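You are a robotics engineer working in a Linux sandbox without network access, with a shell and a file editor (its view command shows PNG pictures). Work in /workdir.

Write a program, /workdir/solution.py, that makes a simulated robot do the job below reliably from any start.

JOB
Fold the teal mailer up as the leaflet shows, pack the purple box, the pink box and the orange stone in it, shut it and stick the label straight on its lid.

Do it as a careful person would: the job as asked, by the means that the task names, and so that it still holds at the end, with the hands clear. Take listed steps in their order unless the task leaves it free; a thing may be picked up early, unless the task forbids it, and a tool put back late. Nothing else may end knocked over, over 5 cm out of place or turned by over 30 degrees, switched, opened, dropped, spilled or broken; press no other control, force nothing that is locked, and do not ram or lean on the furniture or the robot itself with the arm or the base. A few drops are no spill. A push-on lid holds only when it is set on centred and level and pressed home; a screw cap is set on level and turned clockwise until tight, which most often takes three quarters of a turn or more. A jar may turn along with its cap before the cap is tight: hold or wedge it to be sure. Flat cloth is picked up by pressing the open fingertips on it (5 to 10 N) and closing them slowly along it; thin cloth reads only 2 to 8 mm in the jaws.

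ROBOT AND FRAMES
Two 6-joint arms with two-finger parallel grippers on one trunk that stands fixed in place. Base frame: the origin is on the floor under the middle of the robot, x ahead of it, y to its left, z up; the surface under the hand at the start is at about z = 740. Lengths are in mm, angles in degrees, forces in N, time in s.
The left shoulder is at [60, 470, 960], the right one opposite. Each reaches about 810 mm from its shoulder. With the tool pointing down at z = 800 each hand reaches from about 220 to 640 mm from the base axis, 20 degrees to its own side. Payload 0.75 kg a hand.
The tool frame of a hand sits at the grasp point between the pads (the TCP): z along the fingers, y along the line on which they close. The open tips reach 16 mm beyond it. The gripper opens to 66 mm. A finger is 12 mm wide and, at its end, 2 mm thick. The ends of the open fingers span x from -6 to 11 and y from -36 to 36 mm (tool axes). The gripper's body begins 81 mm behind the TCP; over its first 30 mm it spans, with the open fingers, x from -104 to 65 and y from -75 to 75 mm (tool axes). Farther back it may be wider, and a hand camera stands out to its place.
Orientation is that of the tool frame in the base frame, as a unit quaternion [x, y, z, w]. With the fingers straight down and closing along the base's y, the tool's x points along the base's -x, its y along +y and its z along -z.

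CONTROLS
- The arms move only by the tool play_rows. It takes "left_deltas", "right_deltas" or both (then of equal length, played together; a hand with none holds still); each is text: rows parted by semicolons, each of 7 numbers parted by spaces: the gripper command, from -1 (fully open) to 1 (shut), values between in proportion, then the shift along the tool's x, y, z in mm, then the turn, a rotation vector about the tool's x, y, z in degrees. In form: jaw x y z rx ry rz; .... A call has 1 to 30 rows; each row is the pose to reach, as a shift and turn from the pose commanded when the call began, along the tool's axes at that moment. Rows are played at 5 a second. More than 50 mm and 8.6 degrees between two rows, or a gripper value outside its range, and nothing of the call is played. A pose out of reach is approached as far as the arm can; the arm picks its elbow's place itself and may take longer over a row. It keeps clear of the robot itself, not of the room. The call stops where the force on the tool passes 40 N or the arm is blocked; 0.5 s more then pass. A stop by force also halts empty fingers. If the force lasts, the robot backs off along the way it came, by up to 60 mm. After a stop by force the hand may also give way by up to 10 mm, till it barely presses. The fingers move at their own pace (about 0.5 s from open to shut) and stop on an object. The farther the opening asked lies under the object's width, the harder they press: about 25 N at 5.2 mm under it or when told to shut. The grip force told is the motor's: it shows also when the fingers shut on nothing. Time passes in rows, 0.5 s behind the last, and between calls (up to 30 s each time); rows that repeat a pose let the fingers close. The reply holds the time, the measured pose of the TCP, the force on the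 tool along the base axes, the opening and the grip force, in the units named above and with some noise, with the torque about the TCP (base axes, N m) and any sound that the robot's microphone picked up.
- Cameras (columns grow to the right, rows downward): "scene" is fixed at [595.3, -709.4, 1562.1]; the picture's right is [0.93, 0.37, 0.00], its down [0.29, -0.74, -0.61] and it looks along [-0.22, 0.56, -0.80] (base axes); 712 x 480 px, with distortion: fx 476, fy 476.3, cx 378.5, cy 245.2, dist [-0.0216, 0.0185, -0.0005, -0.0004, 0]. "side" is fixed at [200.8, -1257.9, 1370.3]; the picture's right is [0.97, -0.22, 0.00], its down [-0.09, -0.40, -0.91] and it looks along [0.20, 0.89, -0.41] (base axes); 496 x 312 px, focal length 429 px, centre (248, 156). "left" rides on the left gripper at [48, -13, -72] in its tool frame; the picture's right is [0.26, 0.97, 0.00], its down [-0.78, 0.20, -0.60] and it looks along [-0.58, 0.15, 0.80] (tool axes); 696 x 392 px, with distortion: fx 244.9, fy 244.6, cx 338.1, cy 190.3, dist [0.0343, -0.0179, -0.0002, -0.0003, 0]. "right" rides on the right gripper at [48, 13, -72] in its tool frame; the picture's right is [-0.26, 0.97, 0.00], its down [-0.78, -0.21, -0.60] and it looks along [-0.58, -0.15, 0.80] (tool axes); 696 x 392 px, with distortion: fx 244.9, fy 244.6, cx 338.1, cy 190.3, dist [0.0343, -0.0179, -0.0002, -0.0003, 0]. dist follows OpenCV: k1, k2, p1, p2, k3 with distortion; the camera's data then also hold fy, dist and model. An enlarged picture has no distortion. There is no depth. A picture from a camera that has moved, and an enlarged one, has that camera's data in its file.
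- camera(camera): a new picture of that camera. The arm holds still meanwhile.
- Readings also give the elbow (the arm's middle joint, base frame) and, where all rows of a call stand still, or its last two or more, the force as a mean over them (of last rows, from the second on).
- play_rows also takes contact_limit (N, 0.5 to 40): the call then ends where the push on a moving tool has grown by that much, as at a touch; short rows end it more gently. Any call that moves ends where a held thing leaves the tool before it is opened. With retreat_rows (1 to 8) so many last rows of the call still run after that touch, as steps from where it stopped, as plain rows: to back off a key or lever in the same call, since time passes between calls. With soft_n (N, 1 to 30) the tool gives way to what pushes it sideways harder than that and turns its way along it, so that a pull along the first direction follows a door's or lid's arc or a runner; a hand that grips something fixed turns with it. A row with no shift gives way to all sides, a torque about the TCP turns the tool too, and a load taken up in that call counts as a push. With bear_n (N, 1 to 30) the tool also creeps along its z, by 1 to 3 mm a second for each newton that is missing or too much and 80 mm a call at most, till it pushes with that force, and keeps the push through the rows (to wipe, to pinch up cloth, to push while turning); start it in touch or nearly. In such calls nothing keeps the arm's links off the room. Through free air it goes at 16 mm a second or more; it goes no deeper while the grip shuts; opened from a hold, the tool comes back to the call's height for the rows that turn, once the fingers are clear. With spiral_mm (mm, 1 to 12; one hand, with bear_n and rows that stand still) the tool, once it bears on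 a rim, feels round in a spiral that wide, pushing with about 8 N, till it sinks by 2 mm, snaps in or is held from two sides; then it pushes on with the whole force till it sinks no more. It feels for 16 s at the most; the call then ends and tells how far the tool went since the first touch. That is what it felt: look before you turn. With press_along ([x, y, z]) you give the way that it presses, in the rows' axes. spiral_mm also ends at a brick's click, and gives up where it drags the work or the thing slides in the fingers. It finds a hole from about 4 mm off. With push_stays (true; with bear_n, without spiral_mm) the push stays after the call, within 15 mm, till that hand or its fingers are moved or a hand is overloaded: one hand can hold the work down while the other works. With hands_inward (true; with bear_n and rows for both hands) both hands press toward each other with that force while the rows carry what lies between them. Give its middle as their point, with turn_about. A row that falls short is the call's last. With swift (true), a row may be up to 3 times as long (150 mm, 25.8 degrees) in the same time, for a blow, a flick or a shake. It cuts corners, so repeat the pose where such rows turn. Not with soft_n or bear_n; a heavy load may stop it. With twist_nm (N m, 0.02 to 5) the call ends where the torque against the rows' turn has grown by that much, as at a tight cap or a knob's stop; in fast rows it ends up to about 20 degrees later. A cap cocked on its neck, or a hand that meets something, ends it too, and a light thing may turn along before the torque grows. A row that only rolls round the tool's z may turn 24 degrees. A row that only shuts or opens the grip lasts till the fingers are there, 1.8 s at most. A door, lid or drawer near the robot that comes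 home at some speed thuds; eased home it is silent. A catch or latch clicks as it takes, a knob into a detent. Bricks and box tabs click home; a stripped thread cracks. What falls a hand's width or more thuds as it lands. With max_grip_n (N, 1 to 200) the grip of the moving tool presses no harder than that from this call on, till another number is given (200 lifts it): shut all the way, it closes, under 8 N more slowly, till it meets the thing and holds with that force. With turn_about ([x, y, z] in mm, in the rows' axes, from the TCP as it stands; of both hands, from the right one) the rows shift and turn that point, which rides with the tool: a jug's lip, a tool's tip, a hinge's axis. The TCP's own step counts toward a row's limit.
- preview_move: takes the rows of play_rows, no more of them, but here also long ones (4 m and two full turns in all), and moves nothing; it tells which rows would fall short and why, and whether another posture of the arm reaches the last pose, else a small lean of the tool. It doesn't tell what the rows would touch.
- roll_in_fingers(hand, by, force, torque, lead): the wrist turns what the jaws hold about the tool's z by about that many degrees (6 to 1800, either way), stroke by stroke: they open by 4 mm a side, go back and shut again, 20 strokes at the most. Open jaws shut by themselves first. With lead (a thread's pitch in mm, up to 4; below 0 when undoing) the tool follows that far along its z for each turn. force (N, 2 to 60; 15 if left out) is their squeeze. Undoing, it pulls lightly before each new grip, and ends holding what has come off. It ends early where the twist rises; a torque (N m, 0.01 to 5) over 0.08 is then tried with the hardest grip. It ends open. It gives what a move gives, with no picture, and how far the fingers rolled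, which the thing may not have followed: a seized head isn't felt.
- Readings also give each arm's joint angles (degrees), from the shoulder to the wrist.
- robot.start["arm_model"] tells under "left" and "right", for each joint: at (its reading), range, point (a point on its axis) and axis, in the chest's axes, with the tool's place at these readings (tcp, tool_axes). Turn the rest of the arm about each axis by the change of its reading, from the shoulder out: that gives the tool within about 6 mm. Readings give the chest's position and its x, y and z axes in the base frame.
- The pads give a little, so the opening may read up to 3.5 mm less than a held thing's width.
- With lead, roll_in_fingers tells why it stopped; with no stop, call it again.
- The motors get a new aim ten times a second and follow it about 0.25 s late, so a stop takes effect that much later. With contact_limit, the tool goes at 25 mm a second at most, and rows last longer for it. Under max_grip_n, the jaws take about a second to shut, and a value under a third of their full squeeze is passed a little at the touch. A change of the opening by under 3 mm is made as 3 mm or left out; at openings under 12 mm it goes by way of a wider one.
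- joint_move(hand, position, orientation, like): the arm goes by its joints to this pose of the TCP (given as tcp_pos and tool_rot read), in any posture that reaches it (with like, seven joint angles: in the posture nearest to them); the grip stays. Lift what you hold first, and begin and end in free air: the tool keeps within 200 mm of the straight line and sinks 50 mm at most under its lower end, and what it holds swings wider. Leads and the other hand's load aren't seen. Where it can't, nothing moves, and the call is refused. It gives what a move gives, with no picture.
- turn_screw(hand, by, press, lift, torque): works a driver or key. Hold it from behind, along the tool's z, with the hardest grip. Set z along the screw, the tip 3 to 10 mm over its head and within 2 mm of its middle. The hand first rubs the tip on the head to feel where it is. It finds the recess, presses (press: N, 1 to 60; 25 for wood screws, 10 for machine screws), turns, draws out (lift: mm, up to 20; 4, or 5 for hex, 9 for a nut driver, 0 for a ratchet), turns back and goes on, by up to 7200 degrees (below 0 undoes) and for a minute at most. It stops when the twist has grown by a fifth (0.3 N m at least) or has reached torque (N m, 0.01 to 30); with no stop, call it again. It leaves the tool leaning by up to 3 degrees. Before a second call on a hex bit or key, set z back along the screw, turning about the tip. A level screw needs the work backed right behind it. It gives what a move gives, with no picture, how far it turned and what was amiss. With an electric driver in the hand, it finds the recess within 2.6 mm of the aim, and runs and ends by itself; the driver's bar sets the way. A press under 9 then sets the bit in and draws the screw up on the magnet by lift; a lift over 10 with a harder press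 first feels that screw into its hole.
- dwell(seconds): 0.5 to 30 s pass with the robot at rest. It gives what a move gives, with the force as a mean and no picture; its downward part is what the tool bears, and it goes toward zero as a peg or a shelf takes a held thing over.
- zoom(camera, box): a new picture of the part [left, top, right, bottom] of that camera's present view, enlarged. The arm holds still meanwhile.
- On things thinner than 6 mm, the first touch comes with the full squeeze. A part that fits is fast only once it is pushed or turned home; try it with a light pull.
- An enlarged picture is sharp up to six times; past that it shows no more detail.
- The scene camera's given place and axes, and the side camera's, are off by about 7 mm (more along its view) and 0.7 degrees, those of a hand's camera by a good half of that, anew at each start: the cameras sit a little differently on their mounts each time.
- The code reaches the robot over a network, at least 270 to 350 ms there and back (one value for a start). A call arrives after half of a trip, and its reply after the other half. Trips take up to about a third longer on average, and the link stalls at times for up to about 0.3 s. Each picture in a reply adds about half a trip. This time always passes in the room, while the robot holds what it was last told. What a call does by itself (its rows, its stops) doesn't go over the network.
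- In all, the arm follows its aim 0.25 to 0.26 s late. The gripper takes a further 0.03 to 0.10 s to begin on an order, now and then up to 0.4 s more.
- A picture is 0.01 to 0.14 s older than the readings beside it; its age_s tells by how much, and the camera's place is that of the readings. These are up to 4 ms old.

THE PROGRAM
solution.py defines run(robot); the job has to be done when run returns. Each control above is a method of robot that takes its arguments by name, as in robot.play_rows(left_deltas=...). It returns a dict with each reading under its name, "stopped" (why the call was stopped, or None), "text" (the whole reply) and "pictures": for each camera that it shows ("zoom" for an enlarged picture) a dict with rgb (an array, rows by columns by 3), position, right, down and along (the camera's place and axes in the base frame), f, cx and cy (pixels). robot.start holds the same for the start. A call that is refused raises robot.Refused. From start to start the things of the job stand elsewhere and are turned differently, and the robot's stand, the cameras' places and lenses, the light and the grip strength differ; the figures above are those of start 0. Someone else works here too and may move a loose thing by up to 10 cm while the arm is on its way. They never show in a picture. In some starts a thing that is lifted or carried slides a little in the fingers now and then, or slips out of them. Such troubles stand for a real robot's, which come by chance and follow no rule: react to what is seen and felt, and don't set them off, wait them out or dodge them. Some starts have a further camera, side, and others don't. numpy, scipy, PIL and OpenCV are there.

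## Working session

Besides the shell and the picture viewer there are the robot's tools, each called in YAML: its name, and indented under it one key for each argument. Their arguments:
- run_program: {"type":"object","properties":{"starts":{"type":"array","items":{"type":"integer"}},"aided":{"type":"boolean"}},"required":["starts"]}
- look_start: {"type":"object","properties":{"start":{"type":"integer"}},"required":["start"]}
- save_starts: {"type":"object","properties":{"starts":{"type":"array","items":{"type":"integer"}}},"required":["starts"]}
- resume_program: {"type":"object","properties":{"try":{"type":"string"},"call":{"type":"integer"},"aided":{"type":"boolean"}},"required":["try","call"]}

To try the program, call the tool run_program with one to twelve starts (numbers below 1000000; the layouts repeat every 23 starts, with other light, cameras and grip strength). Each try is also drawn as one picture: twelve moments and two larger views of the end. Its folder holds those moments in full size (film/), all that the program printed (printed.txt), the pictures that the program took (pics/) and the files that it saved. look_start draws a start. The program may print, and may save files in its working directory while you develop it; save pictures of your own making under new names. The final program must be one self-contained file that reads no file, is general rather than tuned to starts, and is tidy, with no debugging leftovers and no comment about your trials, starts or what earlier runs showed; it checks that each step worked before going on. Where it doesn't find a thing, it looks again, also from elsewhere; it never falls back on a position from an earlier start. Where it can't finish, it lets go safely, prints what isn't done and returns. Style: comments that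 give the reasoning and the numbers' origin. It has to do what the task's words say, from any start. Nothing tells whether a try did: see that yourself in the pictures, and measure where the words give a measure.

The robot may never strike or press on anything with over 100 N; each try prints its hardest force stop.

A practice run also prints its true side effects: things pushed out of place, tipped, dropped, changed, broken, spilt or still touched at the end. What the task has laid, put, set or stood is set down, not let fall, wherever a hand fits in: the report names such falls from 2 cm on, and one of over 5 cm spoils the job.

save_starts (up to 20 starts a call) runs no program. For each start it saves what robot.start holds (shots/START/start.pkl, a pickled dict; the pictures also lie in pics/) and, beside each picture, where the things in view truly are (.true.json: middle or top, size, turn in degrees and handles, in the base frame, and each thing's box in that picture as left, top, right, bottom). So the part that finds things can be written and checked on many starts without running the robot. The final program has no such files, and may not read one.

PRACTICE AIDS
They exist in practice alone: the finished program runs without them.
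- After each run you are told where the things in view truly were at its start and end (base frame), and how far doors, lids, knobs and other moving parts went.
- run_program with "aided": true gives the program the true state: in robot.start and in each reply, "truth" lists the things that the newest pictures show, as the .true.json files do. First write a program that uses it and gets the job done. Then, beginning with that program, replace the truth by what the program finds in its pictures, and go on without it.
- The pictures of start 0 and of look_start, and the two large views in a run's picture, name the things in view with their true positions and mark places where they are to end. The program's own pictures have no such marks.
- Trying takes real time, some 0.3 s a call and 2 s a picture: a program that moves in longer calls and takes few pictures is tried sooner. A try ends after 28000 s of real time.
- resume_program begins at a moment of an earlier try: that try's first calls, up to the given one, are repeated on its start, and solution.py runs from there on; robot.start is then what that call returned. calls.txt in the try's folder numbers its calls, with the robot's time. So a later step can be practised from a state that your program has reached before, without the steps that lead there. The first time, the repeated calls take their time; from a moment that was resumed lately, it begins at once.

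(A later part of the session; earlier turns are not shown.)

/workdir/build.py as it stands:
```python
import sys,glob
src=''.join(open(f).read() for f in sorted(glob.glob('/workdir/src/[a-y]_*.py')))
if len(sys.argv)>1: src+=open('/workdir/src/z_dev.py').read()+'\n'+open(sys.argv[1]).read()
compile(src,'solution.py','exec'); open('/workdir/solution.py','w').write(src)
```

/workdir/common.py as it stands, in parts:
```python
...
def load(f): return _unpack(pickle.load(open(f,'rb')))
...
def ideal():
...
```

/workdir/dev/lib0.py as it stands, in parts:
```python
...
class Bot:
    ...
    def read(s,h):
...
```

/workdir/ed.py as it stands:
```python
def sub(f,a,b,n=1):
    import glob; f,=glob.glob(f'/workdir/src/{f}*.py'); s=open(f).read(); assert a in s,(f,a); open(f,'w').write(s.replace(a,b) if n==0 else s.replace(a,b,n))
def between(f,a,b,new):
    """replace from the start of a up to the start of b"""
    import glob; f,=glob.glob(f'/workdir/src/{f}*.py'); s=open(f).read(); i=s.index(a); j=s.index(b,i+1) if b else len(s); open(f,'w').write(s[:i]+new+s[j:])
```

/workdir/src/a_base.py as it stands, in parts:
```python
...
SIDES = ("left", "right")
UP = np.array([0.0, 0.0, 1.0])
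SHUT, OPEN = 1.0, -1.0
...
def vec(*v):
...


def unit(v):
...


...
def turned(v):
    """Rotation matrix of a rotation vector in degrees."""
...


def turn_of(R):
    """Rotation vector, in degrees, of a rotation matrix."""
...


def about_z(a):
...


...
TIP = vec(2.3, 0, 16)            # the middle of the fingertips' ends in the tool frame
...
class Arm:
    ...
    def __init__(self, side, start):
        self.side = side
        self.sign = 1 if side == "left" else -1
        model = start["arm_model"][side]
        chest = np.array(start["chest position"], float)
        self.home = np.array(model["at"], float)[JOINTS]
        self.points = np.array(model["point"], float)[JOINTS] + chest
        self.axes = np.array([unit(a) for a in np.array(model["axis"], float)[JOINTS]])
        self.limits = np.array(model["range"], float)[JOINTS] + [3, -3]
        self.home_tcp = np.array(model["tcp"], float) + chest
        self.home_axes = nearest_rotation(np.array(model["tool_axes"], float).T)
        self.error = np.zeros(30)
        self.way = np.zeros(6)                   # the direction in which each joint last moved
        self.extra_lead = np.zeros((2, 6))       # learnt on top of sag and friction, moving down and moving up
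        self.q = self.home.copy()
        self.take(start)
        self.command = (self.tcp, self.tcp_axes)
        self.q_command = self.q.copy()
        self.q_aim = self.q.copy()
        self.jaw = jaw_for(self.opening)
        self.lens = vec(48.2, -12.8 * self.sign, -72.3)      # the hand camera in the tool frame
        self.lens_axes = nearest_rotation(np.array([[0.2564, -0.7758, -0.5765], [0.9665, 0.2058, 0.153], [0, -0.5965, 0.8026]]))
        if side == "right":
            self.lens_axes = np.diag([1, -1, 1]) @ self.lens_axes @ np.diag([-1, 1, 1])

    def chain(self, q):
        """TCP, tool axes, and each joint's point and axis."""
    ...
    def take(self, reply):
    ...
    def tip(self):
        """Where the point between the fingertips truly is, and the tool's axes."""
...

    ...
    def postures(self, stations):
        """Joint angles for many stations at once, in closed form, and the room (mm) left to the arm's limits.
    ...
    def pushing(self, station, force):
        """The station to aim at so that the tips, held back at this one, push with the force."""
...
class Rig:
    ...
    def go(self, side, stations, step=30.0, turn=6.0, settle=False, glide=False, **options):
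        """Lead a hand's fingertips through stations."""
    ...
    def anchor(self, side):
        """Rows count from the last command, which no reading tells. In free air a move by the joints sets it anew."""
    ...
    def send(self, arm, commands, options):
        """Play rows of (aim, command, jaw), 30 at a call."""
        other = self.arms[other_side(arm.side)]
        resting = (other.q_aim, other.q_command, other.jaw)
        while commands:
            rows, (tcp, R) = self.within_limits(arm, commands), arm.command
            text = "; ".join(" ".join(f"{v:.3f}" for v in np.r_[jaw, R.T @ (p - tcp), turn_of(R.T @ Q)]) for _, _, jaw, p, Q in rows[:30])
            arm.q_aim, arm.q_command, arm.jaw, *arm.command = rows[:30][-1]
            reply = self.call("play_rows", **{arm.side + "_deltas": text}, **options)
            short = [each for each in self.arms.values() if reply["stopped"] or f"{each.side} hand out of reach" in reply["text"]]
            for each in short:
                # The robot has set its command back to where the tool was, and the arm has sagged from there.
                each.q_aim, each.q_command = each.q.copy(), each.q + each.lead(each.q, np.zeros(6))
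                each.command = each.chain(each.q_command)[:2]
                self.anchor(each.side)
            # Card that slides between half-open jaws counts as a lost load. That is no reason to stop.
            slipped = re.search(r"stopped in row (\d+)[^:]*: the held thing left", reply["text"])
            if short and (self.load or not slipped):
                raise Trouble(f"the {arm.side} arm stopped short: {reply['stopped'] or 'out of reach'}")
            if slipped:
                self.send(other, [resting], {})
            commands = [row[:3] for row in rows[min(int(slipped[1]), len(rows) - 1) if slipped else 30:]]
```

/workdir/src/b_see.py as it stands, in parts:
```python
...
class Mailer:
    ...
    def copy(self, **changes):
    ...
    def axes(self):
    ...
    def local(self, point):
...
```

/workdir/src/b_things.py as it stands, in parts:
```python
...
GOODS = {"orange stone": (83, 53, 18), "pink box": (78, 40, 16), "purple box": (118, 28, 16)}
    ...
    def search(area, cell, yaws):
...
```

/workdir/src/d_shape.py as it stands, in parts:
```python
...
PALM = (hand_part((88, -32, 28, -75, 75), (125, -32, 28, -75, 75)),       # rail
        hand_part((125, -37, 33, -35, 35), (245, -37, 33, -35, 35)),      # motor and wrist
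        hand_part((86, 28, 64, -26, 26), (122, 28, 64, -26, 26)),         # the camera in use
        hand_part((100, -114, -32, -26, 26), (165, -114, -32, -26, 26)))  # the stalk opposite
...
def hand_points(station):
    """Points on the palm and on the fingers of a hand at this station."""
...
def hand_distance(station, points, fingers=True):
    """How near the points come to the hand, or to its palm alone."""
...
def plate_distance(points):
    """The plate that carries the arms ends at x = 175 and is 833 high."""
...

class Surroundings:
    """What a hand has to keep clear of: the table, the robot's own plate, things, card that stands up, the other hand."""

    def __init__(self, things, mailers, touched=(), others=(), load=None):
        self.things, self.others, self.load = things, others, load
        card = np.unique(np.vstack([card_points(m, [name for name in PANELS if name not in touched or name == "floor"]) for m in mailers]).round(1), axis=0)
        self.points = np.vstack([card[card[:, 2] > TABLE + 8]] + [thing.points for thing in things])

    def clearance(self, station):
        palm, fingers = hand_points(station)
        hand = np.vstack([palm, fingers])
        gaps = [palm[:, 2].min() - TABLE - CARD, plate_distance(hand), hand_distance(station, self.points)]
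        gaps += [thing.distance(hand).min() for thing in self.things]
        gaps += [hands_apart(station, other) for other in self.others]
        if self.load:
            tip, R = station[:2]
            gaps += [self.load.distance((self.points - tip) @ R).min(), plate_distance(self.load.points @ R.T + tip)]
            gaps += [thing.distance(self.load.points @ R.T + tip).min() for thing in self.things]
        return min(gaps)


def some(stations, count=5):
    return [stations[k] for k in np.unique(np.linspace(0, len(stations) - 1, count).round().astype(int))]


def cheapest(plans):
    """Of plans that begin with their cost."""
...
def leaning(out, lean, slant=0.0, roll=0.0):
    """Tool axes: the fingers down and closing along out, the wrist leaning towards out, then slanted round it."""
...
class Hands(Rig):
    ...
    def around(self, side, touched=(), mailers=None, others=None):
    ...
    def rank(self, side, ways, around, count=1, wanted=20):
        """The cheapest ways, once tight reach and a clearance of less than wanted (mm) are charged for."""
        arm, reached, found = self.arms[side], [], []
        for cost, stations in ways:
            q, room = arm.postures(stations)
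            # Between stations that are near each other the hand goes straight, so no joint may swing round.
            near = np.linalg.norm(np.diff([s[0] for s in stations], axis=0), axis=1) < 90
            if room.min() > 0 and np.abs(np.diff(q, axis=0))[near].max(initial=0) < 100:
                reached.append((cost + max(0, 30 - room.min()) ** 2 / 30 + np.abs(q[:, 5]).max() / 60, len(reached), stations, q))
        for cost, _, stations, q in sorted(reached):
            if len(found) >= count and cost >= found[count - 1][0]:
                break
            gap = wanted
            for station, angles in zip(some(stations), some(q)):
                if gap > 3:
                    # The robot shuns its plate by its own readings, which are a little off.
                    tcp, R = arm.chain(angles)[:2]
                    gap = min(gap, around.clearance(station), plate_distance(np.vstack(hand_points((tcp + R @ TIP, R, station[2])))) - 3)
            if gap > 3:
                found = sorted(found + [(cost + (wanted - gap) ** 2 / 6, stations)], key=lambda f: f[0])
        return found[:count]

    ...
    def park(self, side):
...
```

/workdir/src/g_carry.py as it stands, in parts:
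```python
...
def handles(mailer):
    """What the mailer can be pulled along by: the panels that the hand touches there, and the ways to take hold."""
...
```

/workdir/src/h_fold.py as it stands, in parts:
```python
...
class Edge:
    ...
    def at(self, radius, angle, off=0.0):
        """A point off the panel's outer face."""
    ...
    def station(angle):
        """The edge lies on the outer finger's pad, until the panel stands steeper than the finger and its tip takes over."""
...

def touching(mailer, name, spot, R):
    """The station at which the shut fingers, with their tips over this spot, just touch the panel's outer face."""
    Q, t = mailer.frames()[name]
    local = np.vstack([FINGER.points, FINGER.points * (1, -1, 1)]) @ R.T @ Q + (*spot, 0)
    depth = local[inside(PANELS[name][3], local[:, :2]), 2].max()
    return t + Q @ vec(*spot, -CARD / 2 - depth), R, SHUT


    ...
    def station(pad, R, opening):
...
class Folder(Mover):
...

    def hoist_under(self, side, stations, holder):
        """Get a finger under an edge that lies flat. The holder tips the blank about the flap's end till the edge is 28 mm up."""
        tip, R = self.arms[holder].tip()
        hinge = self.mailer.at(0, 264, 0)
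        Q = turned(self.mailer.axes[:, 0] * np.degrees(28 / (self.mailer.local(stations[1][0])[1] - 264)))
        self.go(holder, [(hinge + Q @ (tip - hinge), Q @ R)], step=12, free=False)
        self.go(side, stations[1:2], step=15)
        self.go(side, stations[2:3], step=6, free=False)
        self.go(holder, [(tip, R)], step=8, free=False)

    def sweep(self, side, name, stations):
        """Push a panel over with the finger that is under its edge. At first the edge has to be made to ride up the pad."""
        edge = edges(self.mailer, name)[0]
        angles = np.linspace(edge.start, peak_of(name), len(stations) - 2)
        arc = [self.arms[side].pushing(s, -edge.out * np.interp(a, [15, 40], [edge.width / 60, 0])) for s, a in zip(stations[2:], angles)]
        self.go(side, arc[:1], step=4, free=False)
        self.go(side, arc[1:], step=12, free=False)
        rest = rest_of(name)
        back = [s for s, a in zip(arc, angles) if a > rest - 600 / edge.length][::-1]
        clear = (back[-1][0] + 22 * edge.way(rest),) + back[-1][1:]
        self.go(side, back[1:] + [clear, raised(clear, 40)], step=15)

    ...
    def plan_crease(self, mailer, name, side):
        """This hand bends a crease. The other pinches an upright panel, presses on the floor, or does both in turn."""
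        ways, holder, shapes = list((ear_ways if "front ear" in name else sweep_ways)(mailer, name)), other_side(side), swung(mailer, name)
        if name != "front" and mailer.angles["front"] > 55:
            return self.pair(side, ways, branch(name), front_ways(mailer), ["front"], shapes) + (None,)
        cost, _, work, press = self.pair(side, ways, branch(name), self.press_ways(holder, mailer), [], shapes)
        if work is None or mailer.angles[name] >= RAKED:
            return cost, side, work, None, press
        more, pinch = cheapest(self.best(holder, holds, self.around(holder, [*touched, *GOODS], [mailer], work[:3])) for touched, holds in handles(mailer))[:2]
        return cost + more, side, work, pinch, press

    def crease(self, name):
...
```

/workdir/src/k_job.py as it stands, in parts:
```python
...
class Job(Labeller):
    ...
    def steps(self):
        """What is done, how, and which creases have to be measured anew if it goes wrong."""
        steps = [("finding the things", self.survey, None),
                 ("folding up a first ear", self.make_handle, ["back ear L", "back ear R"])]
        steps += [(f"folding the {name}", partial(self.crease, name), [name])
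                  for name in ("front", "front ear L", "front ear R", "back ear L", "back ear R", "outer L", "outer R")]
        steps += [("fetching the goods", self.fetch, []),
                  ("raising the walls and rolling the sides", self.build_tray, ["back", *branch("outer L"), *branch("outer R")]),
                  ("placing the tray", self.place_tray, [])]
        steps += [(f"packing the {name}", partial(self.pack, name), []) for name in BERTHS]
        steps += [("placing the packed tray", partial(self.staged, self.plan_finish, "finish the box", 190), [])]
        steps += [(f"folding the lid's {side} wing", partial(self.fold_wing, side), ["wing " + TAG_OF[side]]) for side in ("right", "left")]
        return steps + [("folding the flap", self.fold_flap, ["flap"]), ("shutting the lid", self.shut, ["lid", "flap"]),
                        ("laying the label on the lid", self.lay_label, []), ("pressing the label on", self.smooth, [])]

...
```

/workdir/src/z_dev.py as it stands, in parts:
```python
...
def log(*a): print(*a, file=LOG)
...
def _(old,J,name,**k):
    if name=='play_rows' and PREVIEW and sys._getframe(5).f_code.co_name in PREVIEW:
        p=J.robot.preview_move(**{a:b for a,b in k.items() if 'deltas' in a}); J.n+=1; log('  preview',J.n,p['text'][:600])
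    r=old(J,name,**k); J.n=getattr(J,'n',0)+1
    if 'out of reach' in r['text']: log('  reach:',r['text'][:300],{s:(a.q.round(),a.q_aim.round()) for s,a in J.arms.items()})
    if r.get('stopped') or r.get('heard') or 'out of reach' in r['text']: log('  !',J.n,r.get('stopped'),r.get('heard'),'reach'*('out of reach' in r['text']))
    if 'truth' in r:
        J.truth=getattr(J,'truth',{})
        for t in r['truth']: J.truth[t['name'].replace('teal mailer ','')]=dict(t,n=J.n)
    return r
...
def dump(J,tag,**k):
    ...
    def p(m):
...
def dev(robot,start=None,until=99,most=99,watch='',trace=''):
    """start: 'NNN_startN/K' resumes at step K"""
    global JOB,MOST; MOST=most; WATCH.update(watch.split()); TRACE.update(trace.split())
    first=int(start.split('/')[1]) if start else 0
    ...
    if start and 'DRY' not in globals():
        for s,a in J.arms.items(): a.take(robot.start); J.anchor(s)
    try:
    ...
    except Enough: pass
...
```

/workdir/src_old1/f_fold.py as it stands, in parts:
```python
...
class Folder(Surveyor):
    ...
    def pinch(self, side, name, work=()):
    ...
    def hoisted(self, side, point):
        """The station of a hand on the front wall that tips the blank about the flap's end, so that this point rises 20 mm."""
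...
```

```bash
cd /workdir && grep -h "sweep6\|plan fold" runs/091_start*/log.txt | cut -c1-170; cat > /tmp/e.py <<'E'
from ed import *
sub('z_',"PREVIEW and sys._getframe(5).f_code.co_name in PREVIEW:","PREVIEW&{f.name for f in traceback.extract_stack()}:")
sub('z_',"a.take(robot.start); J.anchor(s)","a.take(robot.start)")
sub('z_',"J.n+=1; log('  preview',J.n,p['text'][:600])","J.n+=1; log('  preview',J.n,p['text'][:400])")
E
PYTHONPATH=. python3 /tmp/e.py; cat > x.py <<'E'
def run(robot):
    PREVIEW.update(['hoist_under','push_round'])
    dev(robot, start='091_start1/3', most=1, trace='sweep hoist_under roll push_round')
E
python3 build.py x.py
```

```text
    63 plan fold the back ear L 2l
    87 sweep6 l A [-57.8  77.   14.5] B [-14.5  77.3  39.8] lag [-1.5  2.1  1.9] F [-3. -4.  2.] o 50.1 0.3
    93 plan fold the front 62r
    112 plan fold the front 63r
    66 plan fold the back ear L 4l
    74 sweep6 l A [-57.1  74.5  12.8] B [-14.   80.8  36.8] lag [-0.9 -0.6  0. ] F [-5. -1.  3.] o 49.8 0.4
    80 plan fold the front 31r
    110 sweep6 r A [46.7 20.7 54.2] B [ 34.3 -23.3  32.4] lag [-8.  -3.8  3.1] F [ 0. -9.  8.] o 50.6 0.9
    116 plan fold the front ear L 42l
    137 plan fold the front ear L 42l
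    66 plan fold the back ear L 6l
    75 sweep6 l A [-57.5  73.6  12.9] B [-14.3  73.8  37.8] lag [-1.3 -1.3  0.1] F [-4.  1.  3.] o 49.8 0.4
    81 plan fold the front 26r
    111 sweep6 r A [-20.3  22.8  55.7] B [ -8.1 -20.8  34. ] lag [12.1 -1.3  4.6] F [ 1. -8.  4.] o 50.2 0.5
    117 plan fold the front ear L 44l
    156 plan fold the front ear R infl 25r
    183 plan fold the back ear R infl 4r
    197 sweep6 r A [58.9 77.8 15.3] B [15.7 77.9 40.1] lag [2.6 2.8 2.5] F [ 6. -2.  4.] o 49.8 0.1
    203 plan fold the outer L 3l
    216 sweep6 l A [-113.9   26.3  108.1] B [-70.3  26.5 133.1] lag [-3.9  1.3 -0. ] F [-2. -3.  1.] o 50.2 0.6
    222 plan fold the outer R 2r
    235 sweep6 r A [111.7  27.2 108. ] B [ 68.2  27.6 133.1] lag [ 1.8  2.4 -0.1] F [ 6. -2.  1.] o 50.2 0.0
    65 plan fold the back ear R 3r
    74 sweep6 r A [58.3 76.9 13.8] B [15.  77.1 38.8] lag [2.  2.  1.1] F [ 4. -2.  2.] o 50.0 0.1
    108 plan fold the front infl 63r
    123 plan fold the front 63r
```

resume_program:
  try: "091_start1"
  call: 116
  aided: true

```text
start 1: the program ran to its end; ended at 334 s after 13 calls; force stops 0; side effects: parcel front is still touched; picture: runs/093_start1/film.png
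truly, at the start (base frame, mm): teal mailer middle [351.0, 30.0, 741.0], turned -58.0 degrees; purple box middle [395.0, 362.0, 748.0], turned -48.0 degrees; teal mailer inside top [354.0, 32.0, 743.0], turned -58.0 degrees; pink box middle [281.0, -380.0, 748.0], turned -35.0 degrees; orange stone middle [314.0, -218.0, 749.0], turned 92.0 degrees; label middle [472.0, -249.0, 815.0], turned -108.0 degrees; teal mailer left outer wall middle [287.0, 135.0, 741.0], turned to -0.0 degrees (shut 90.0, open 0.0); teal mailer left back ear middle [360.0, 168.0, 741.0], turned to 0.0 degrees (shut 90.0, open 0.0); teal mailer back wall middle [421.0, 73.0, 741.0], turned to -0.0 degrees (shut 90.0, open 0.0); teal mailer left wall top middle [270.0, 162.0, 741.0], turned to 0.0 degrees (shut 90.0, open 0.0); teal mailer left front ear middle [224.0, 84.0, 741.0], turned to -0.0 degrees (shut 90.0, open 0.0); teal mailer left inner wall middle [253.0, 189.0, 741.0], turned to 0.0 degrees (shut 90.0, open 0.0); teal mailer front wall middle [282.0, -12.0, 741.0], turned to -0.0 degrees (shut 90.0, open 0.0); teal mailer left lid wing middle [435.0, 203.0, 741.0], turned to 0.0 degrees (shut 90.0, open 0.0); teal mailer lid middle [489.0, 115.0, 741.0], turned to -0.0 degrees (shut 90.0, open 0.0); label feeder middle [507.0, -260.0, 777.0], turned -108.0 degrees
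truly, at the end (base frame, mm): teal mailer middle [355.0, 29.0, 741.0], turned -57.0 degrees; purple box middle [395.0, 362.0, 748.0], turned -48.0 degrees; teal mailer inside top [359.0, 31.0, 743.0], turned -57.0 degrees; pink box middle [281.0, -380.0, 748.0], turned -35.0 degrees; orange stone middle [409.0, -415.0, 749.0], turned 180.0 degrees; label middle [472.0, -249.0, 815.0], turned -108.0 degrees; teal mailer left front ear middle [245.0, 92.0, 768.0], turned to -1.2 degrees (shut 90.0, open 0.0); teal mailer right front ear middle [368.0, -97.0, 768.0], turned to -1.2 degrees (shut 90.0, open 0.0); teal mailer front wall middle [306.0, -3.0, 770.0], turned to 78.1 degrees (shut 90.0, open 0.0); teal mailer right outer wall middle [422.0, -74.0, 742.0], turned to 0.2 degrees (shut 90.0, open 0.0); teal mailer left outer wall middle [289.0, 132.0, 742.0], turned to 0.1 degrees (shut 90.0, open 0.0); teal mailer right wall top middle [440.0, -101.0, 742.0], turned to 0.0 degrees (shut 90.0, open 0.0); teal mailer left wall top middle [271.0, 159.0, 742.0], turned to 0.1 degrees (shut 90.0, open 0.0); teal mailer left inner wall middle [254.0, 186.0, 742.0], turned to 0.1 degrees (shut 90.0, open 0.0); teal mailer right inner wall middle [457.0, -127.0, 742.0], turned to -0.0 degrees (shut 90.0, open 0.0); teal mailer right back ear middle [484.0, -22.0, 742.0], turned to 0.2 degrees (shut 90.0, open 0.0)
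truly, parts that move: teal mailer left outer wall turns from 90 (shut) to 0 (open) degrees: -0 at the start, -0 to 1.6 on the way, 0.1 at the end; teal mailer left back ear turns from 90 (shut) to 0 (open) degrees: 0 at the start, 0 to 167.2 on the way, 86.7 at the end; teal mailer back wall turns from 90 (shut) to 0 (open) degrees: -0 at the start, -0 to 4.5 on the way, 0 at the end; teal mailer left wall top turns from 90 (shut) to 0 (open) degrees: 0 at the start, 0 to 0.1 on the way, 0.1 at the end; teal mailer left front ear turns from 90 (shut) to 0 (open) degrees: -0 at the start, -1.7 to -0 on the way, -1.2 at the end; teal mailer left inner wall turns from 90 (shut) to 0 (open) degrees: 0 at the start, 0 to 0.1 on the way, 0.1 at the end; teal mailer front wall turns from 90 (shut) to 0 (open) degrees: -0 at the start, -0 to 135.7 on the way, 78.1 at the end; teal mailer left lid wing turns from 90 (shut) to 0 (open) degrees: 0 at the start, 0 to 1.1 on the way, 1.1 at the end
While folding the front ear L: the left arm stopped short: out of reach.
```

```bash
cd /workdir && W=620 ./L 2 500
```

```text
/workdir/runs/093_start1
STEP 3 @116 folding the front ear L t=307 cpu=1
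    116 plan fold the front ear L 42l
  preview 125 left hand would fall short: row 3, 4 (row 3: the arm would meet the robot's body; short by 8.0 mm and 0.0 degrees; no clear posture reaches the last pose from here; it does with the tool turned by [-8.0, 12.0, -3.0] degrees about the base axes)
  reach: t: 331.6
left_tcp_pos: [205.1, 68.2, 786.1]
left_tool_rot: [0.986, -0.091, 0.001, 0.139]
left_ft_force: [1.2, -2.0, 2.4]
left_wrist_torque: [0.1, 0.02, -0.06]
left_opening: 0.0
left_gripper_force: 19.5
left_joint angles: [66.6, 25.4, 0.0, 113.9, 16.3, 27.6, -137.5]
left_elbow: [132.0, 302.1, 1205.0] {'left': (array([  67.,   25.,  114.,   16.,   27., -138.]), array([  67.,   28.,  114.,   18.,   25., -140.])), 'right': (array([50., 34., 95., 18., 41., 94.]), array([50., 35., 95., 18., 41., 94.]))}
  ! 126 None None reach
    127 push_round3 l A [-111.8 -106.1   31.9] B [-111.8 -106.1   31.9] lag [-0.5 -0.2 -0.4] F [-1.  0. -0.] o 0.0 18.8
  TROUBLE 127 the left arm stopped short: out of reach ['crease', 'push_round', 'go', 'play', 'send']
While folding the front ear L: the left arm stopped short: out of reach.
```

```bash
cd /workdir && cat > x.py <<'E'
def run(robot):
    J=Job(robot); J.n=0; rng=np.random.default_rng(1); out=[]
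    for s in SIDES: J.anchor(s); J.park(s)
    while len(out)<260:
        side=SIDES[rng.integers(2)]; a=J.arms[side]
        R=leaning(about_z(rng.uniform(0,360))@vec(1,0,0),rng.uniform(0,40),0,rng.uniform(0,360)); y=a.sign*rng.uniform(-120,330)
        if rng.random()<.6: z=rng.uniform(745,830); p0,p1=vec(360,y,z),vec(130,y,z)
        else: x=rng.uniform(170,270); p0,p1=vec(x,y,940),vec(x,y,720)
        jaw=rng.choice([-1,0,1]); st=[(p0+(p1-p0)*f,R,jaw) for f in np.linspace(0,1,12)]
        q,room=a.postures(st)
        if room.min()<5 or np.abs(np.diff(q,axis=0)).max()>30: continue
        # get there by the joints
        qs=[a.q_command+(q[0]-a.q_command)*f for f in np.linspace(0,1,9)[1:]]
        poses=[a.chain(k)[:2] for k in qs]; poses=[(t+UP*(80*np.sin(np.pi*(i+1)/8)),Q) for i,(t,Q) in enumerate(poses)]+[(s[0]-R@TIP,R) for s in st]
        t0,R0=a.command
        text='; '.join(' '.join(f'{v:.3f}' for v in np.r_[jaw,R0.T@(p-t0),turn_of(R0.T@Q)]) for p,Q in poses)
        try: r=robot.preview_move(**{side+'_deltas':text})['text']
        except robot.Refused as e: r='refused '+str(e)
        out.append((side,st,r)); pickle.dump(out,open('prev.pkl','wb'))
E
python3 build.py x.py
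```

```text
(no output)
```

run_program:
  starts: [0]

```text
start 0: the program ran to its end; ended at 100 s after 264 calls; force stops 0; side effects: none; picture: runs/094_start0/film.png
truly, at the start (base frame, mm): teal mailer middle [381.0, 49.0, 741.0], turned -98.0 degrees; purple box middle [580.0, 199.0, 748.0], turned 20.0 degrees; teal mailer inside top [385.0, 48.0, 743.0], turned -98.0 degrees; pink box middle [355.0, -234.0, 748.0], turned 34.0 degrees; orange stone middle [581.0, -182.0, 749.0], turned 150.0 degrees; label middle [453.0, -355.0, 815.0], turned -90.0 degrees; teal mailer front wall middle [301.0, 59.0, 741.0], turned to -0.0 degrees (shut 90.0, open 0.0); teal mailer left front ear middle [316.0, 171.0, 741.0], turned to -0.0 degrees (shut 90.0, open 0.0); teal mailer left outer wall middle [397.0, 170.0, 741.0], turned to -0.0 degrees (shut 90.0, open 0.0); teal mailer back wall middle [462.0, 38.0, 741.0], turned to -0.0 degrees (shut 90.0, open 0.0); teal mailer right front ear middle [287.0, -53.0, 741.0], turned to -0.0 degrees (shut 90.0, open 0.0); teal mailer right outer wall middle [365.0, -73.0, 741.0], turned to -0.0 degrees (shut 90.0, open 0.0); teal mailer left wall top middle [401.0, 202.0, 741.0], turned to 0.0 degrees (shut 90.0, open 0.0); teal mailer left back ear middle [475.0, 150.0, 741.0], turned to 0.0 degrees (shut 90.0, open 0.0); teal mailer right inner wall middle [357.0, -136.0, 741.0], turned to 0.0 degrees (shut 90.0, open 0.0); teal mailer right wall top middle [361.0, -105.0, 741.0], turned to 0.0 degrees (shut 90.0, open 0.0)
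truly, at the end (base frame, mm): teal mailer middle [381.0, 49.0, 741.0], turned -98.0 degrees; purple box middle [580.0, 199.0, 748.0], turned 20.0 degrees; teal mailer inside top [385.0, 48.0, 743.0], turned -98.0 degrees; pink box middle [355.0, -234.0, 748.0], turned 34.0 degrees; orange stone middle [581.0, -182.0, 749.0], turned 150.0 degrees; label middle [453.0, -355.0, 815.0], turned -90.0 degrees; label feeder middle [490.0, -355.0, 777.0], turned -90.0 degrees; teal mailer left inner wall middle [405.0, 234.0, 741.0], turned to 0.0 degrees (shut 90.0, open 0.0); teal mailer left wall top middle [401.0, 202.0, 741.0], turned to 0.0 degrees (shut 90.0, open 0.0); teal mailer left front ear middle [316.0, 171.0, 741.0], turned to -0.0 degrees (shut 90.0, open 0.0); teal mailer left outer wall middle [397.0, 170.0, 741.0], turned to -0.0 degrees (shut 90.0, open 0.0); teal mailer right inner wall middle [357.0, -136.0, 741.0], turned to 0.0 degrees (shut 90.0, open 0.0); teal mailer left back ear middle [475.0, 150.0, 741.0], turned to 0.0 degrees (shut 90.0, open 0.0); teal mailer right wall top middle [361.0, -105.0, 741.0], turned to 0.0 degrees (shut 90.0, open 0.0); teal mailer front wall middle [301.0, 59.0, 741.0], turned to -0.0 degrees (shut 90.0, open 0.0); teal mailer right outer wall middle [365.0, -73.0, 741.0], turned to -0.0 degrees (shut 90.0, open 0.0)
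truly, parts that move: teal mailer front wall turns from 90 (shut) to 0 (open) degrees: -0 at the start, -0 to -0 on the way, -0 at the end; teal mailer left front ear turns from 90 (shut) to 0 (open) degrees: -0 at the start, -0 to -0 on the way, -0 at the end; teal mailer left outer wall turns from 90 (shut) to 0 (open) degrees: -0 at the start, -0 to -0 on the way, -0 at the end; teal mailer back wall turns from 90 (shut) to 0 (open) degrees: -0 at the start, -0 to -0 on the way, -0 at the end; teal mailer right front ear turns from 90 (shut) to 0 (open) degrees: -0 at the start, -0 to -0 on the way, -0 at the end; teal mailer right outer wall turns from 90 (shut) to 0 (open) degrees: -0 at the start, -0 to -0 on the way, -0 at the end; teal mailer left wall top turns from 90 (shut) to 0 (open) degrees: 0 at the start, 0 to 0 on the way, 0 at the end; teal mailer left back ear turns from 90 (shut) to 0 (open) degrees: 0 at the start, 0 to 0 on the way, 0 at the end
```

```bash
cd /workdir && cat > t6.py <<'E'
exec(open('/workdir/common.py').read())
import collections
D=pickle.load(open('runs/094_start0/prev.pkl','rb')); J=ideal()
C=collections.Counter(); rows=[]
for side,st,r in D:
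    m=re.search(r'\(row (\d+): ([^;]*); short by ([\d.]+) mm and ([\d.]+)',r)
    if not m: C[r[:40]]+=1; k=None
    else: k=int(m[1])-9; C[(m[2],k>0)]+=1
    if m and k>0 and 'body' in m[2]:
        d=unit(st[-1][0]-st[0][0]); s=(st[k][0]-d*float(m[3]),)+st[k][1:]
        palm,f=hand_points(s); R=s[1]
        parts=[plate_distance(p.points@R.T+s[0]) for p in PALM]+[plate_distance(f)]
        rows.append((side[0],'x' if d[0] else 'z',s[0].round(),np.round(parts),float(m[4]),s))
print(C)
for r in sorted(rows,key=lambda r:-r[3].min())[::3]: print(*r[:5])
pickle.dump(rows,open('/tmp/rows.pkl','wb'))
E
python3 t6.py
```

```text
Counter({("the arm would meet the robot's body", True): 193, 'every row is in reach': 36, ('joint 6 at its end (1 is at the shoulder)', False): 31})
r x [ 221. -159.  779.] [37. 67. 41. 46. 37.] 0.0
r x [ 222. -116.  816.] [ 70. 107.  68.  83.  29.] 0.0
l x [215. 148. 829.] [ 82. 119.  78.  98.  26.] 0.0
l x [232. 249. 792.] [46. 82. 53. 56. 24.] 0.0
r x [219. -40. 776.] [36. 61. 55. 27. 21.] 0.0
r x [250. -59. 781.] [20. 63. 32. 37. 33.] 0.0
r z [209.  47. 854.] [46. 99. 73. 85. 18.] 0.0
r x [ 235. -219.  798.] [42. 81. 51. 48. 18.] 0.0
l x [254.  47. 819.] [17. 65. 27. 68. 28.] 0.0
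r z [212. -86. 830.] [43. 91. 54. 83. 17.] 0.0
l x [218.  20. 815.] [ 68. 102.  68.  77.  15.] 0.0
r x [232. -15. 782.] [27. 67. 62. 40. 15.] 0.0
l z [216. 139. 834.] [ 57. 103.  64.  92.  14.] 0.0
r x [246.  73. 810.] [29. 62. 14. 75. 26.] 0.0
l x [227. 222. 783.] [29. 57. 17. 58. 13.] 0.0
l z [234. 148. 809.] [13. 50. 55. 37. 28.] 0.0
r z [ 230. -154.  798.] [47. 86. 51. 61. 13.] 0.0
r z [178.  20. 848.] [ 65. 103.  58. 111.  12.] 0.0
r z [260.  79. 813.] [18. 64. 53. 22. 12.] 0.0
r x [ 223. -220.  757.] [11. 46. 17. 75. 22.] 0.0
r x [211. -83. 827.] [ 79. 117.  80.  91.  11.] 0.0
r z [ 184. -294.  853.] [ 60. 110.  74. 102.  11.] 0.0
r x [ 207. -246.  768.] [29. 59. 71. 39. 10.] 0.0
l z [ 176. -110.  849.] [ 55.  92.  46. 108.   9.] 0.0
l x [240. 189. 797.] [19. 65. 26. 56.  8.] 0.0
l x [233.  78. 763.] [17. 53. 12. 65.  8.] 0.0
r z [ 174. -240.  844.] [ 80. 124.  87. 105.   7.] 0.0
l x [236. 174. 793.] [46. 84. 45. 60.  7.] 0.0
l x [211.  21. 828.] [ 70. 108.  65.  96.   6.] 0.0
l x [212. 209. 769.] [24. 42.  6. 72. 21.] 0.0
l z [195.  25. 848.] [ 59.  94.  47. 110.   6.] 0.0
r x [214. -60. 796.] [27. 67. 23. 62.  6.] 0.0
r z [227.  94. 810.] [13. 51. 53. 66.  6.] 0.0
r x [222. -70. 799.] [54. 91. 52. 66.  5.] 0.0
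r x [ 236. -265.  745.] [ 5. 39. 43. 32. 21.] 0.0
l z [214. 299. 826.] [ 72. 109.  66.  96.   5.] 0.0
r x [253.  30. 774.] [18. 55. 10. 58.  5.] 0.0
r x [ 197. -161.  813.] [ 65. 104.  65.  79.   5.] 0.0
r z [ 214. -148.  842.] [ 65. 112.  84.  84.   5.] 0.0
r z [ 195. -315.  817.] [64. 94. 64. 75.  5.] 0.0
l x [231. -28. 809.] [56. 96. 56. 75.  4.] 0.0
r z [ 173. -118.  837.] [ 72. 105.  93.  79.   4.] 0.0
l z [183. -23. 825.] [51. 75. 69. 35.  4.] 0.0
l x [196.  47. 826.] [34. 77. 35. 83.  4.] 0.0
l z [180.  98. 834.] [ 73. 104.  87.  83.   4.] 0.0
r z [ 181. -276.  844.] [ 83. 127.  91. 104.   4.] 0.0
l x [226.   0. 815.] [41. 79. 68. 41.  3.] 0.0
l z [174. 179. 839.] [ 56.  87.  38. 104.   3.] 0.0
r x [ 250. -231.  791.] [ 3. 47. 27. 56. 24.] 0.0
r z [ 172. -266.  832.] [ 74. 115.  75.  96.   3.] 0.0
r z [188.   9. 830.] [70. 96. 67. 96.  3.] 0.0
l x [212. 190. 824.] [ 72. 112.  73.  89.   2.] 0.0
l x [253.  84. 774.] [17. 48.  2. 59. 25.] 0.0
l x [268. -24. 751.] [ 1. 34. 64. 29. 48.] 0.0
r x [ 244. -163.  778.] [ 1. 37. 33. 39. 19.] 0.0
r z [ 239. -211.  755.] [11. 39. -0. 75. 15.] 0.0
l x [351. 131. 785.] [ 72.  58. 125.   0.  99.] 0.0
r x [ 264. -151.  745.] [-1. 30. 20. 63. 41.] 0.0
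r z [ 245. -292.  742.] [-2. 38. 35. 63. 13.] 0.0
l z [174. 315. 830.] [ 66. 108.  77.  85.  -3.] 0.0
l x [226. 107. 775.] [-3. 37. 49. -4.  3.] 0.0
l z [264. 269. 785.] [ 5. 42. -5. 57. 15.] 0.0
l z [268. 240. 729.] [17. 35. 94. -8. 41.] 0.0
r z [232. -97. 732.] [-2. 27. 70. -9. 15.] 0.0
r z [ 225. -305.  732.] [ 14.  20.  79. -11.  23.] 0.0
```

```bash
cd /workdir && cat > t7.py <<'E'
exec(open('/workdir/common.py').read())
rows=pickle.load(open('/tmp/rows.pkl','rb'))
P=np.array([r[5][0] for r in rows]); Rs=np.array([r[5][1] for r in rows]); jaw=np.array([r[5][2] for r in rows])
def dist(x):
    S=x[2:].reshape(-1,4); S=np.vstack([S,S*(1,-1,1,1)])
    c=P[:,None]+np.einsum('nij,kj->nki',Rs,S[:,:3]); d=np.stack([c[...,0]-x[0],c[...,2]-x[1]],-1)
    return (np.linalg.norm(np.maximum(d,0),axis=-1)+np.minimum(d.max(-1),0)-S[:,3])
rng=np.random.default_rng(0)
for K in (3,4,5,6):
    best=None
    for it in range(25):
        base=np.array([[0,10,-20,20],[-75,0,-130,40],[0,45,-105,35],[45,0,-105,30],[0,20,-60,30],[0,0,-100,40]])[:K]
        x0=np.r_[175,833,(base+rng.normal(0,12,base.shape)).ravel()]
        s=least_squares(lambda x:np.r_[dist(x).min(1),.05*(x[:2]-(175,833))],x0,loss='soft_l1',f_scale=2,max_nfev=60)
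        if best is None or s.cost<best.cost: best=s
    r=dist(best.x).min(1); print(K,best.x[:2],best.x[2:].reshape(-1,4),np.percentile(r,[0,5,25,50,75,95,100]),np.bincount(dist(best.x).argmin(1)%K),sep='\n')
E
python3 t7.py
```

```text
3
[161.8 825.9]
[[  -0.2   34.6  -18.4   30.2]
 [-102.2   14.6 -129.8   29.5]
 [  -1.2   35.8  -71.6   52.8]]
[-9.9 -7.3 -1.4  0.1  1.3  5.8 24.8]
[ 83   7 103]
4
[165.4 828.4]
[[  -0.1   33.9  -16.1   25.2]
 [-103.3  -13.7 -128.6   25.6]
 [   3.3   39.6 -110.8   54.1]
 [  -1.3  -34.   -63.5   45.5]]
[-8.6 -4.9 -1.4 -0.   1.5  4.3 20.4]
[73  6 27 87]
5
[165.5 829. ]
[[  -0.1   33.8  -16.6   25.1]
 [-102.    14.7 -129.6   26. ]
 [  -2.4   54.4 -105.2   40.7]
 [  49.9    0.  -119.5   39.4]
 [  -1.5   35.3  -63.    44.1]]
[-6.6 -4.7 -1.3  0.   1.4  4.   5.8]
[72  7 16  8 90]
6
[163.5 828. ]
[[  -0.3   34.2  -18.4   27.8]
 [-102.   -14.6 -130.2   27.7]
 [  -2.4   55.  -105.1   42.3]
 [  51.4   -9.6 -113.4   33.5]
 [  10.7   45.1  -57.8   31.8]
 [ -12.6   44.   -58.    33.3]]
[-6.7 -3.2 -1.2 -0.1  1.1  3.8  5.8]
[78  7 17  8 46 37]
```

```bash
cd /workdir && cat > /tmp/e.py <<'E'
from ed import *
sub('d_','''class Surroundings:''','''# The robot refuses poses in which one of these balls (x, y, z from the fingertips, radius) would meet a plate
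# 10 mm shorter and 4 mm lower. Fitted to the answers of preview_move, to within 6 mm.
BALLS = np.array([(0, s * y, z, r) for y, z, r in ((34, -17, 25), (35, -63, 44), (54, -105, 41)) for s in (1, -1)]
                 + [(50, 0, -120, 39), (-102, 15, -130, 26), (-102, -15, -130, 26)], float)


def plate_room(tip, R):
    beyond = (BALLS[:, :3] @ R.T + tip)[:, ::2] - (165, 829)
    return (np.linalg.norm(np.maximum(beyond, 0), axis=1) - BALLS[:, 3]).min()


class Surroundings:''')
sub('d_',"plate_distance(hand), hand_distance(station, self.points)]","plate_distance(hand), plate_room(*station[:2]), hand_distance(station, self.points)]")
sub('d_','''    return [stations[k] for k in np.unique(np.linspace(0, len(stations) - 1, count).round().astype(int))]''',
'''    """The station of approach, and a few of the rest from the first to the last."""
    return stations[:1] + [stations[k] for k in np.unique(np.linspace(1, len(stations) - 1, count).round().astype(int)) if len(stations) > 1]''')
sub('d_',"zip(some(stations), some(q)):","zip(some(stations), some(list(q))):")
sub('d_',"plate_distance(np.vstack(hand_points((tcp + R @ TIP, R, station[2])))) - 3)","plate_room(tcp + R @ TIP, R) - 3)")
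sub('d_',"""                reached.append((cost + max(0, 30 - room.min()) ** 2 / 30""","""                cost += 50 * sum(np.abs(q - stop).max(1).min() < 8 for stop in arm.stops)
                reached.append((cost + max(0, 30 - room.min()) ** 2 / 30""")
sub('a_',"""        self.q = self.home.copy()
""","""        self.stops = []                          # postures in which the arm was stopped short, to be shunned
        self.q = self.home.copy()
""")
sub('a_',"""            if short and (self.load or not slipped):
""","""            if short and (self.load or not slipped):
                arm.stops.append(arm.q)
""")
sub('h_','''        """Push a panel over with the finger that is under its edge. At first the edge has to be made to ride up the pad."""''','''        """Push a panel over with the finger that is under its edge. A crease takes about 1 N for each 60 mm of its length."""''')
sub('h_',"""        arc = [self.arms[side].pushing(s, -edge.out * np.interp(a, [15, 40], [edge.width / 60, 0])) for s, a in zip(stations[2:], angles)]""",
"""        arc = [self.arms[side].pushing(s, -edge.out * edge.width / 60) for s in stations[2:]]""")
between('h_','''    def hoist_under(''','''    def sweep(''','''    def hoist_under(self, side, stations, holder):
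        """Get a finger under an edge that lies flat, while the holder lifts the blank."""
        held = self.arms[holder].tip() + (SHUT,)
        self.go(holder, [hoisted(self.mailer, held, stations[1][0])], step=12, free=False)
        self.go(side, stations[1:2], step=15)
        self.go(side, stations[2:3], step=6, free=False)
        self.go(holder, [held], step=8, free=False)

''')
sub('h_','''def touching(''','''def hoisted(mailer, station, spot):
    """The station of a hand that holds the blank, once it has tipped it about the flap's end till the spot is 28 mm up."""
    hinge = mailer.at(0, 264, 0)
    Q = turned(mailer.axes[:, 0] * np.degrees(28 / (mailer.local(spot)[1] - 264)))
    return hinge + Q @ (station[0] - hinge), Q @ station[1], SHUT


def touching(''')
sub('h_','''        more, pinch = cheapest(self.best(holder, holds, self.around(holder, [*touched, *GOODS], [mailer], work[:3])) for touched, holds in handles(mailer))[:2]
        return cost + more, side, work, pinch, press
''','''        more, pinch = cheapest(self.best(holder, [(c, hold + [hoisted(mailer, hold[1], work[1][0])]) for c, hold in holds],
                                         self.around(holder, [*touched, *GOODS], [mailer], work[:3])) for touched, holds in handles(mailer))[:2]
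        return cost + more, side, work, pinch and pinch[:2], press
''')
E
PYTHONPATH=. python3 /tmp/e.py; cat dryall.sh drysum.py; grep -n "some(" src/*.py | cut -c1-150
```

```text
#!/bin/bash
mkdir -p /workdir/d; cd /workdir; printf '%s\n' "$@" | xargs -P2 -I{} sh -c 'OMP_NUM_THREADS=1 OPENBLAS_NUM_THREADS=1 python3 dry.py {} > d/{}.txt 2>&1'
import sys,re
for L in sys.argv[1:]:
    t=open(f'/workdir/d/{L}.txt').read().split('\n'); out=[]
    for l in t:
        w=l.split()
        if not w: continue
        if w[0]=='STEP': k=w[1]; cpu=w[-1]
        elif w[0]=='END': out.append('END '+cpu)
        elif len(w)>1 and w[1]=='carry': out.append(f'[{k}]'+w[4])
        elif len(w)>1 and w[1]=='hold': out.append(w[2][0].upper())
        elif len(w)>1 and w[1]=='shift' and int(k)<12: out.append(w[2]+'>'+l.split('->')[1].replace(' ','').replace('.',',',1).replace('.',''))
        elif len(w)>1 and w[1]=='shove': out.append('shove-'+w[2])
        elif len(w)>1 and w[1]=='plan':
            c=re.sub('[lr]$','',w[-1])
            if k=='1' and w[2]=='lift': out.append(''.join(x[0] for x in w[4:-1])+':'+c)
            elif c=='inf' or float(c)>{'10':80,'11':215,'15':160}.get(k,45): out.append(f'!{k}:{c}')
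        elif w[0]=='TROUBLE' or 'Error' in l: out.append(f'\n    [{k}] '+l.strip()[:200])
    print(L,' '.join(out))
src/d_shape.py:111:def some(stations, count=5):
src/d_shape.py:172:            for station, angles in zip(some(stations), some(list(q))):
src/d_shape.py:205:            for a, b in itertools.product(some(work)[::-1], hold[::-1]) if cost + more < found[0] else ():
src/g_carry.py:103:                if all(self.leeway(mailer) > wanted for mailer in some(route, 7) + route):
```

```bash
cd /workdir && cat dry.py | head -60; cat > /tmp/e.py <<'E'
from ed import *
sub('k_','("front", "front ear L", "front ear R", "back ear L", "back ear R", "outer L", "outer R")','("back ear L", "back ear R", "front", "front ear L", "front ear R", "outer L", "outer R")')
E
cp -r src /tmp/srcA; (UNTIL=7 ./dryall.sh $(seq 0 22); python3 drysum.py $(seq 0 22) > /tmp/A.txt; PYTHONPATH=. python3 /tmp/e.py; UNTIL=7 ./dryall.sh $(seq 0 22); python3 drysum.py $(seq 0 22) > /tmp/B.txt) > /dev/null 2>&1 &
cat > x.py <<'E'
def run(robot): dev(robot, start='091_start2/10', most=1, watch='roll', trace='raise_back')
E
python3 build.py x.py
```

```text
"""planning-only run of the whole job on an ideal robot: python3 dry.py layouts..."""
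import runpy,pickle,sys,os,numpy as np,shutil,subprocess
D=f'/tmp/dry{os.getpid()}'; os.makedirs(D); os.chdir(D)
src=''.join(open(f).read() for f in sorted(__import__('glob').glob('/workdir/src/[a-z]_*.py')))
DRY=True; exec(compile(src,'sol','exec'))
T=pickle.load(open('/workdir/truths.pkl','rb')); ROOMS=pickle.load(open('/workdir/rooms2.pkl','rb'))
LOG=sys.stdout
START=pickle.load(open('/workdir/shots/22/start.pkl','rb'))
class Fake: Refused=RuntimeError; start=START
def call(self,name,**k):
    self.n=getattr(self,'n',0)+1; self.clicks=2; self.reply=dict(START,stopped=None,text=''); return self.reply
Rig.call=call
_send=Rig.send
def send(self,a,rows,options):
    _send(self,a,rows,options); a.q=a.q_aim.copy(); a.way=np.zeros(6); a.tcp,a.tcp_axes=a.chain(a.q)[:2]
    names=[f.name for f in traceback.extract_stack()]
    a.opening=max(33*(1-a.jaw),20 if 'shift' in names else 9 if 'roll' in names else 2.4)
Rig.send=send
Surveyor.look=lambda self,c: None
Surveyor.locate=lambda self,*c,sides=SIDES: [self.peer(s,self.mailer.at(0,30,30),340,45) for s in sides]
Porter.recognise=lambda *a: 0
find_label=lambda *a: (JOB.things['label'],1)
find_stuck_label=lambda v,m: (Thing(m.at(STUCK_AT,0,LID+1),m.yaw,(100,92,1)),1)
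def survey(J):
    t=T[L]; m=t['teal mailer']; J.mailer=Mailer(*m['centre'][:2],m['yaw']); mid,near,far=ROOMS[L]; J.table=(vec(*near),vec(800,far))
    J.things={n:Thing(t[n]['centre'],t[n]['yaw']+90*('stone' in n),s) for n,s in GOODS.items()}
    l=J.things['label']=Thing((*t['label']['centre'][:2],FEED-3),t['label']['yaw'],(*LABEL,8)); J.things['feeder']=feeder_of(l)
    foot=vec(mid[0]-88,mid[1],TABLE); lf=Thing((*mid,872),-90,(426,200,265))
    lf.solid=Solid([[foot+lf.axes@vec(*c,z) for c in oblong(213,y,188)] for y,z in ((-12,0),(122,268))]); J.things['leaflet']=lf
    J.overlook(480)
Surveyor.survey=survey
for L in map(int,sys.argv[1:]):
    print('LAYOUT',L); dev(Fake(),most=1,until=int(os.environ.get('UNTIL',99)))
shutil.rmtree(D)
```

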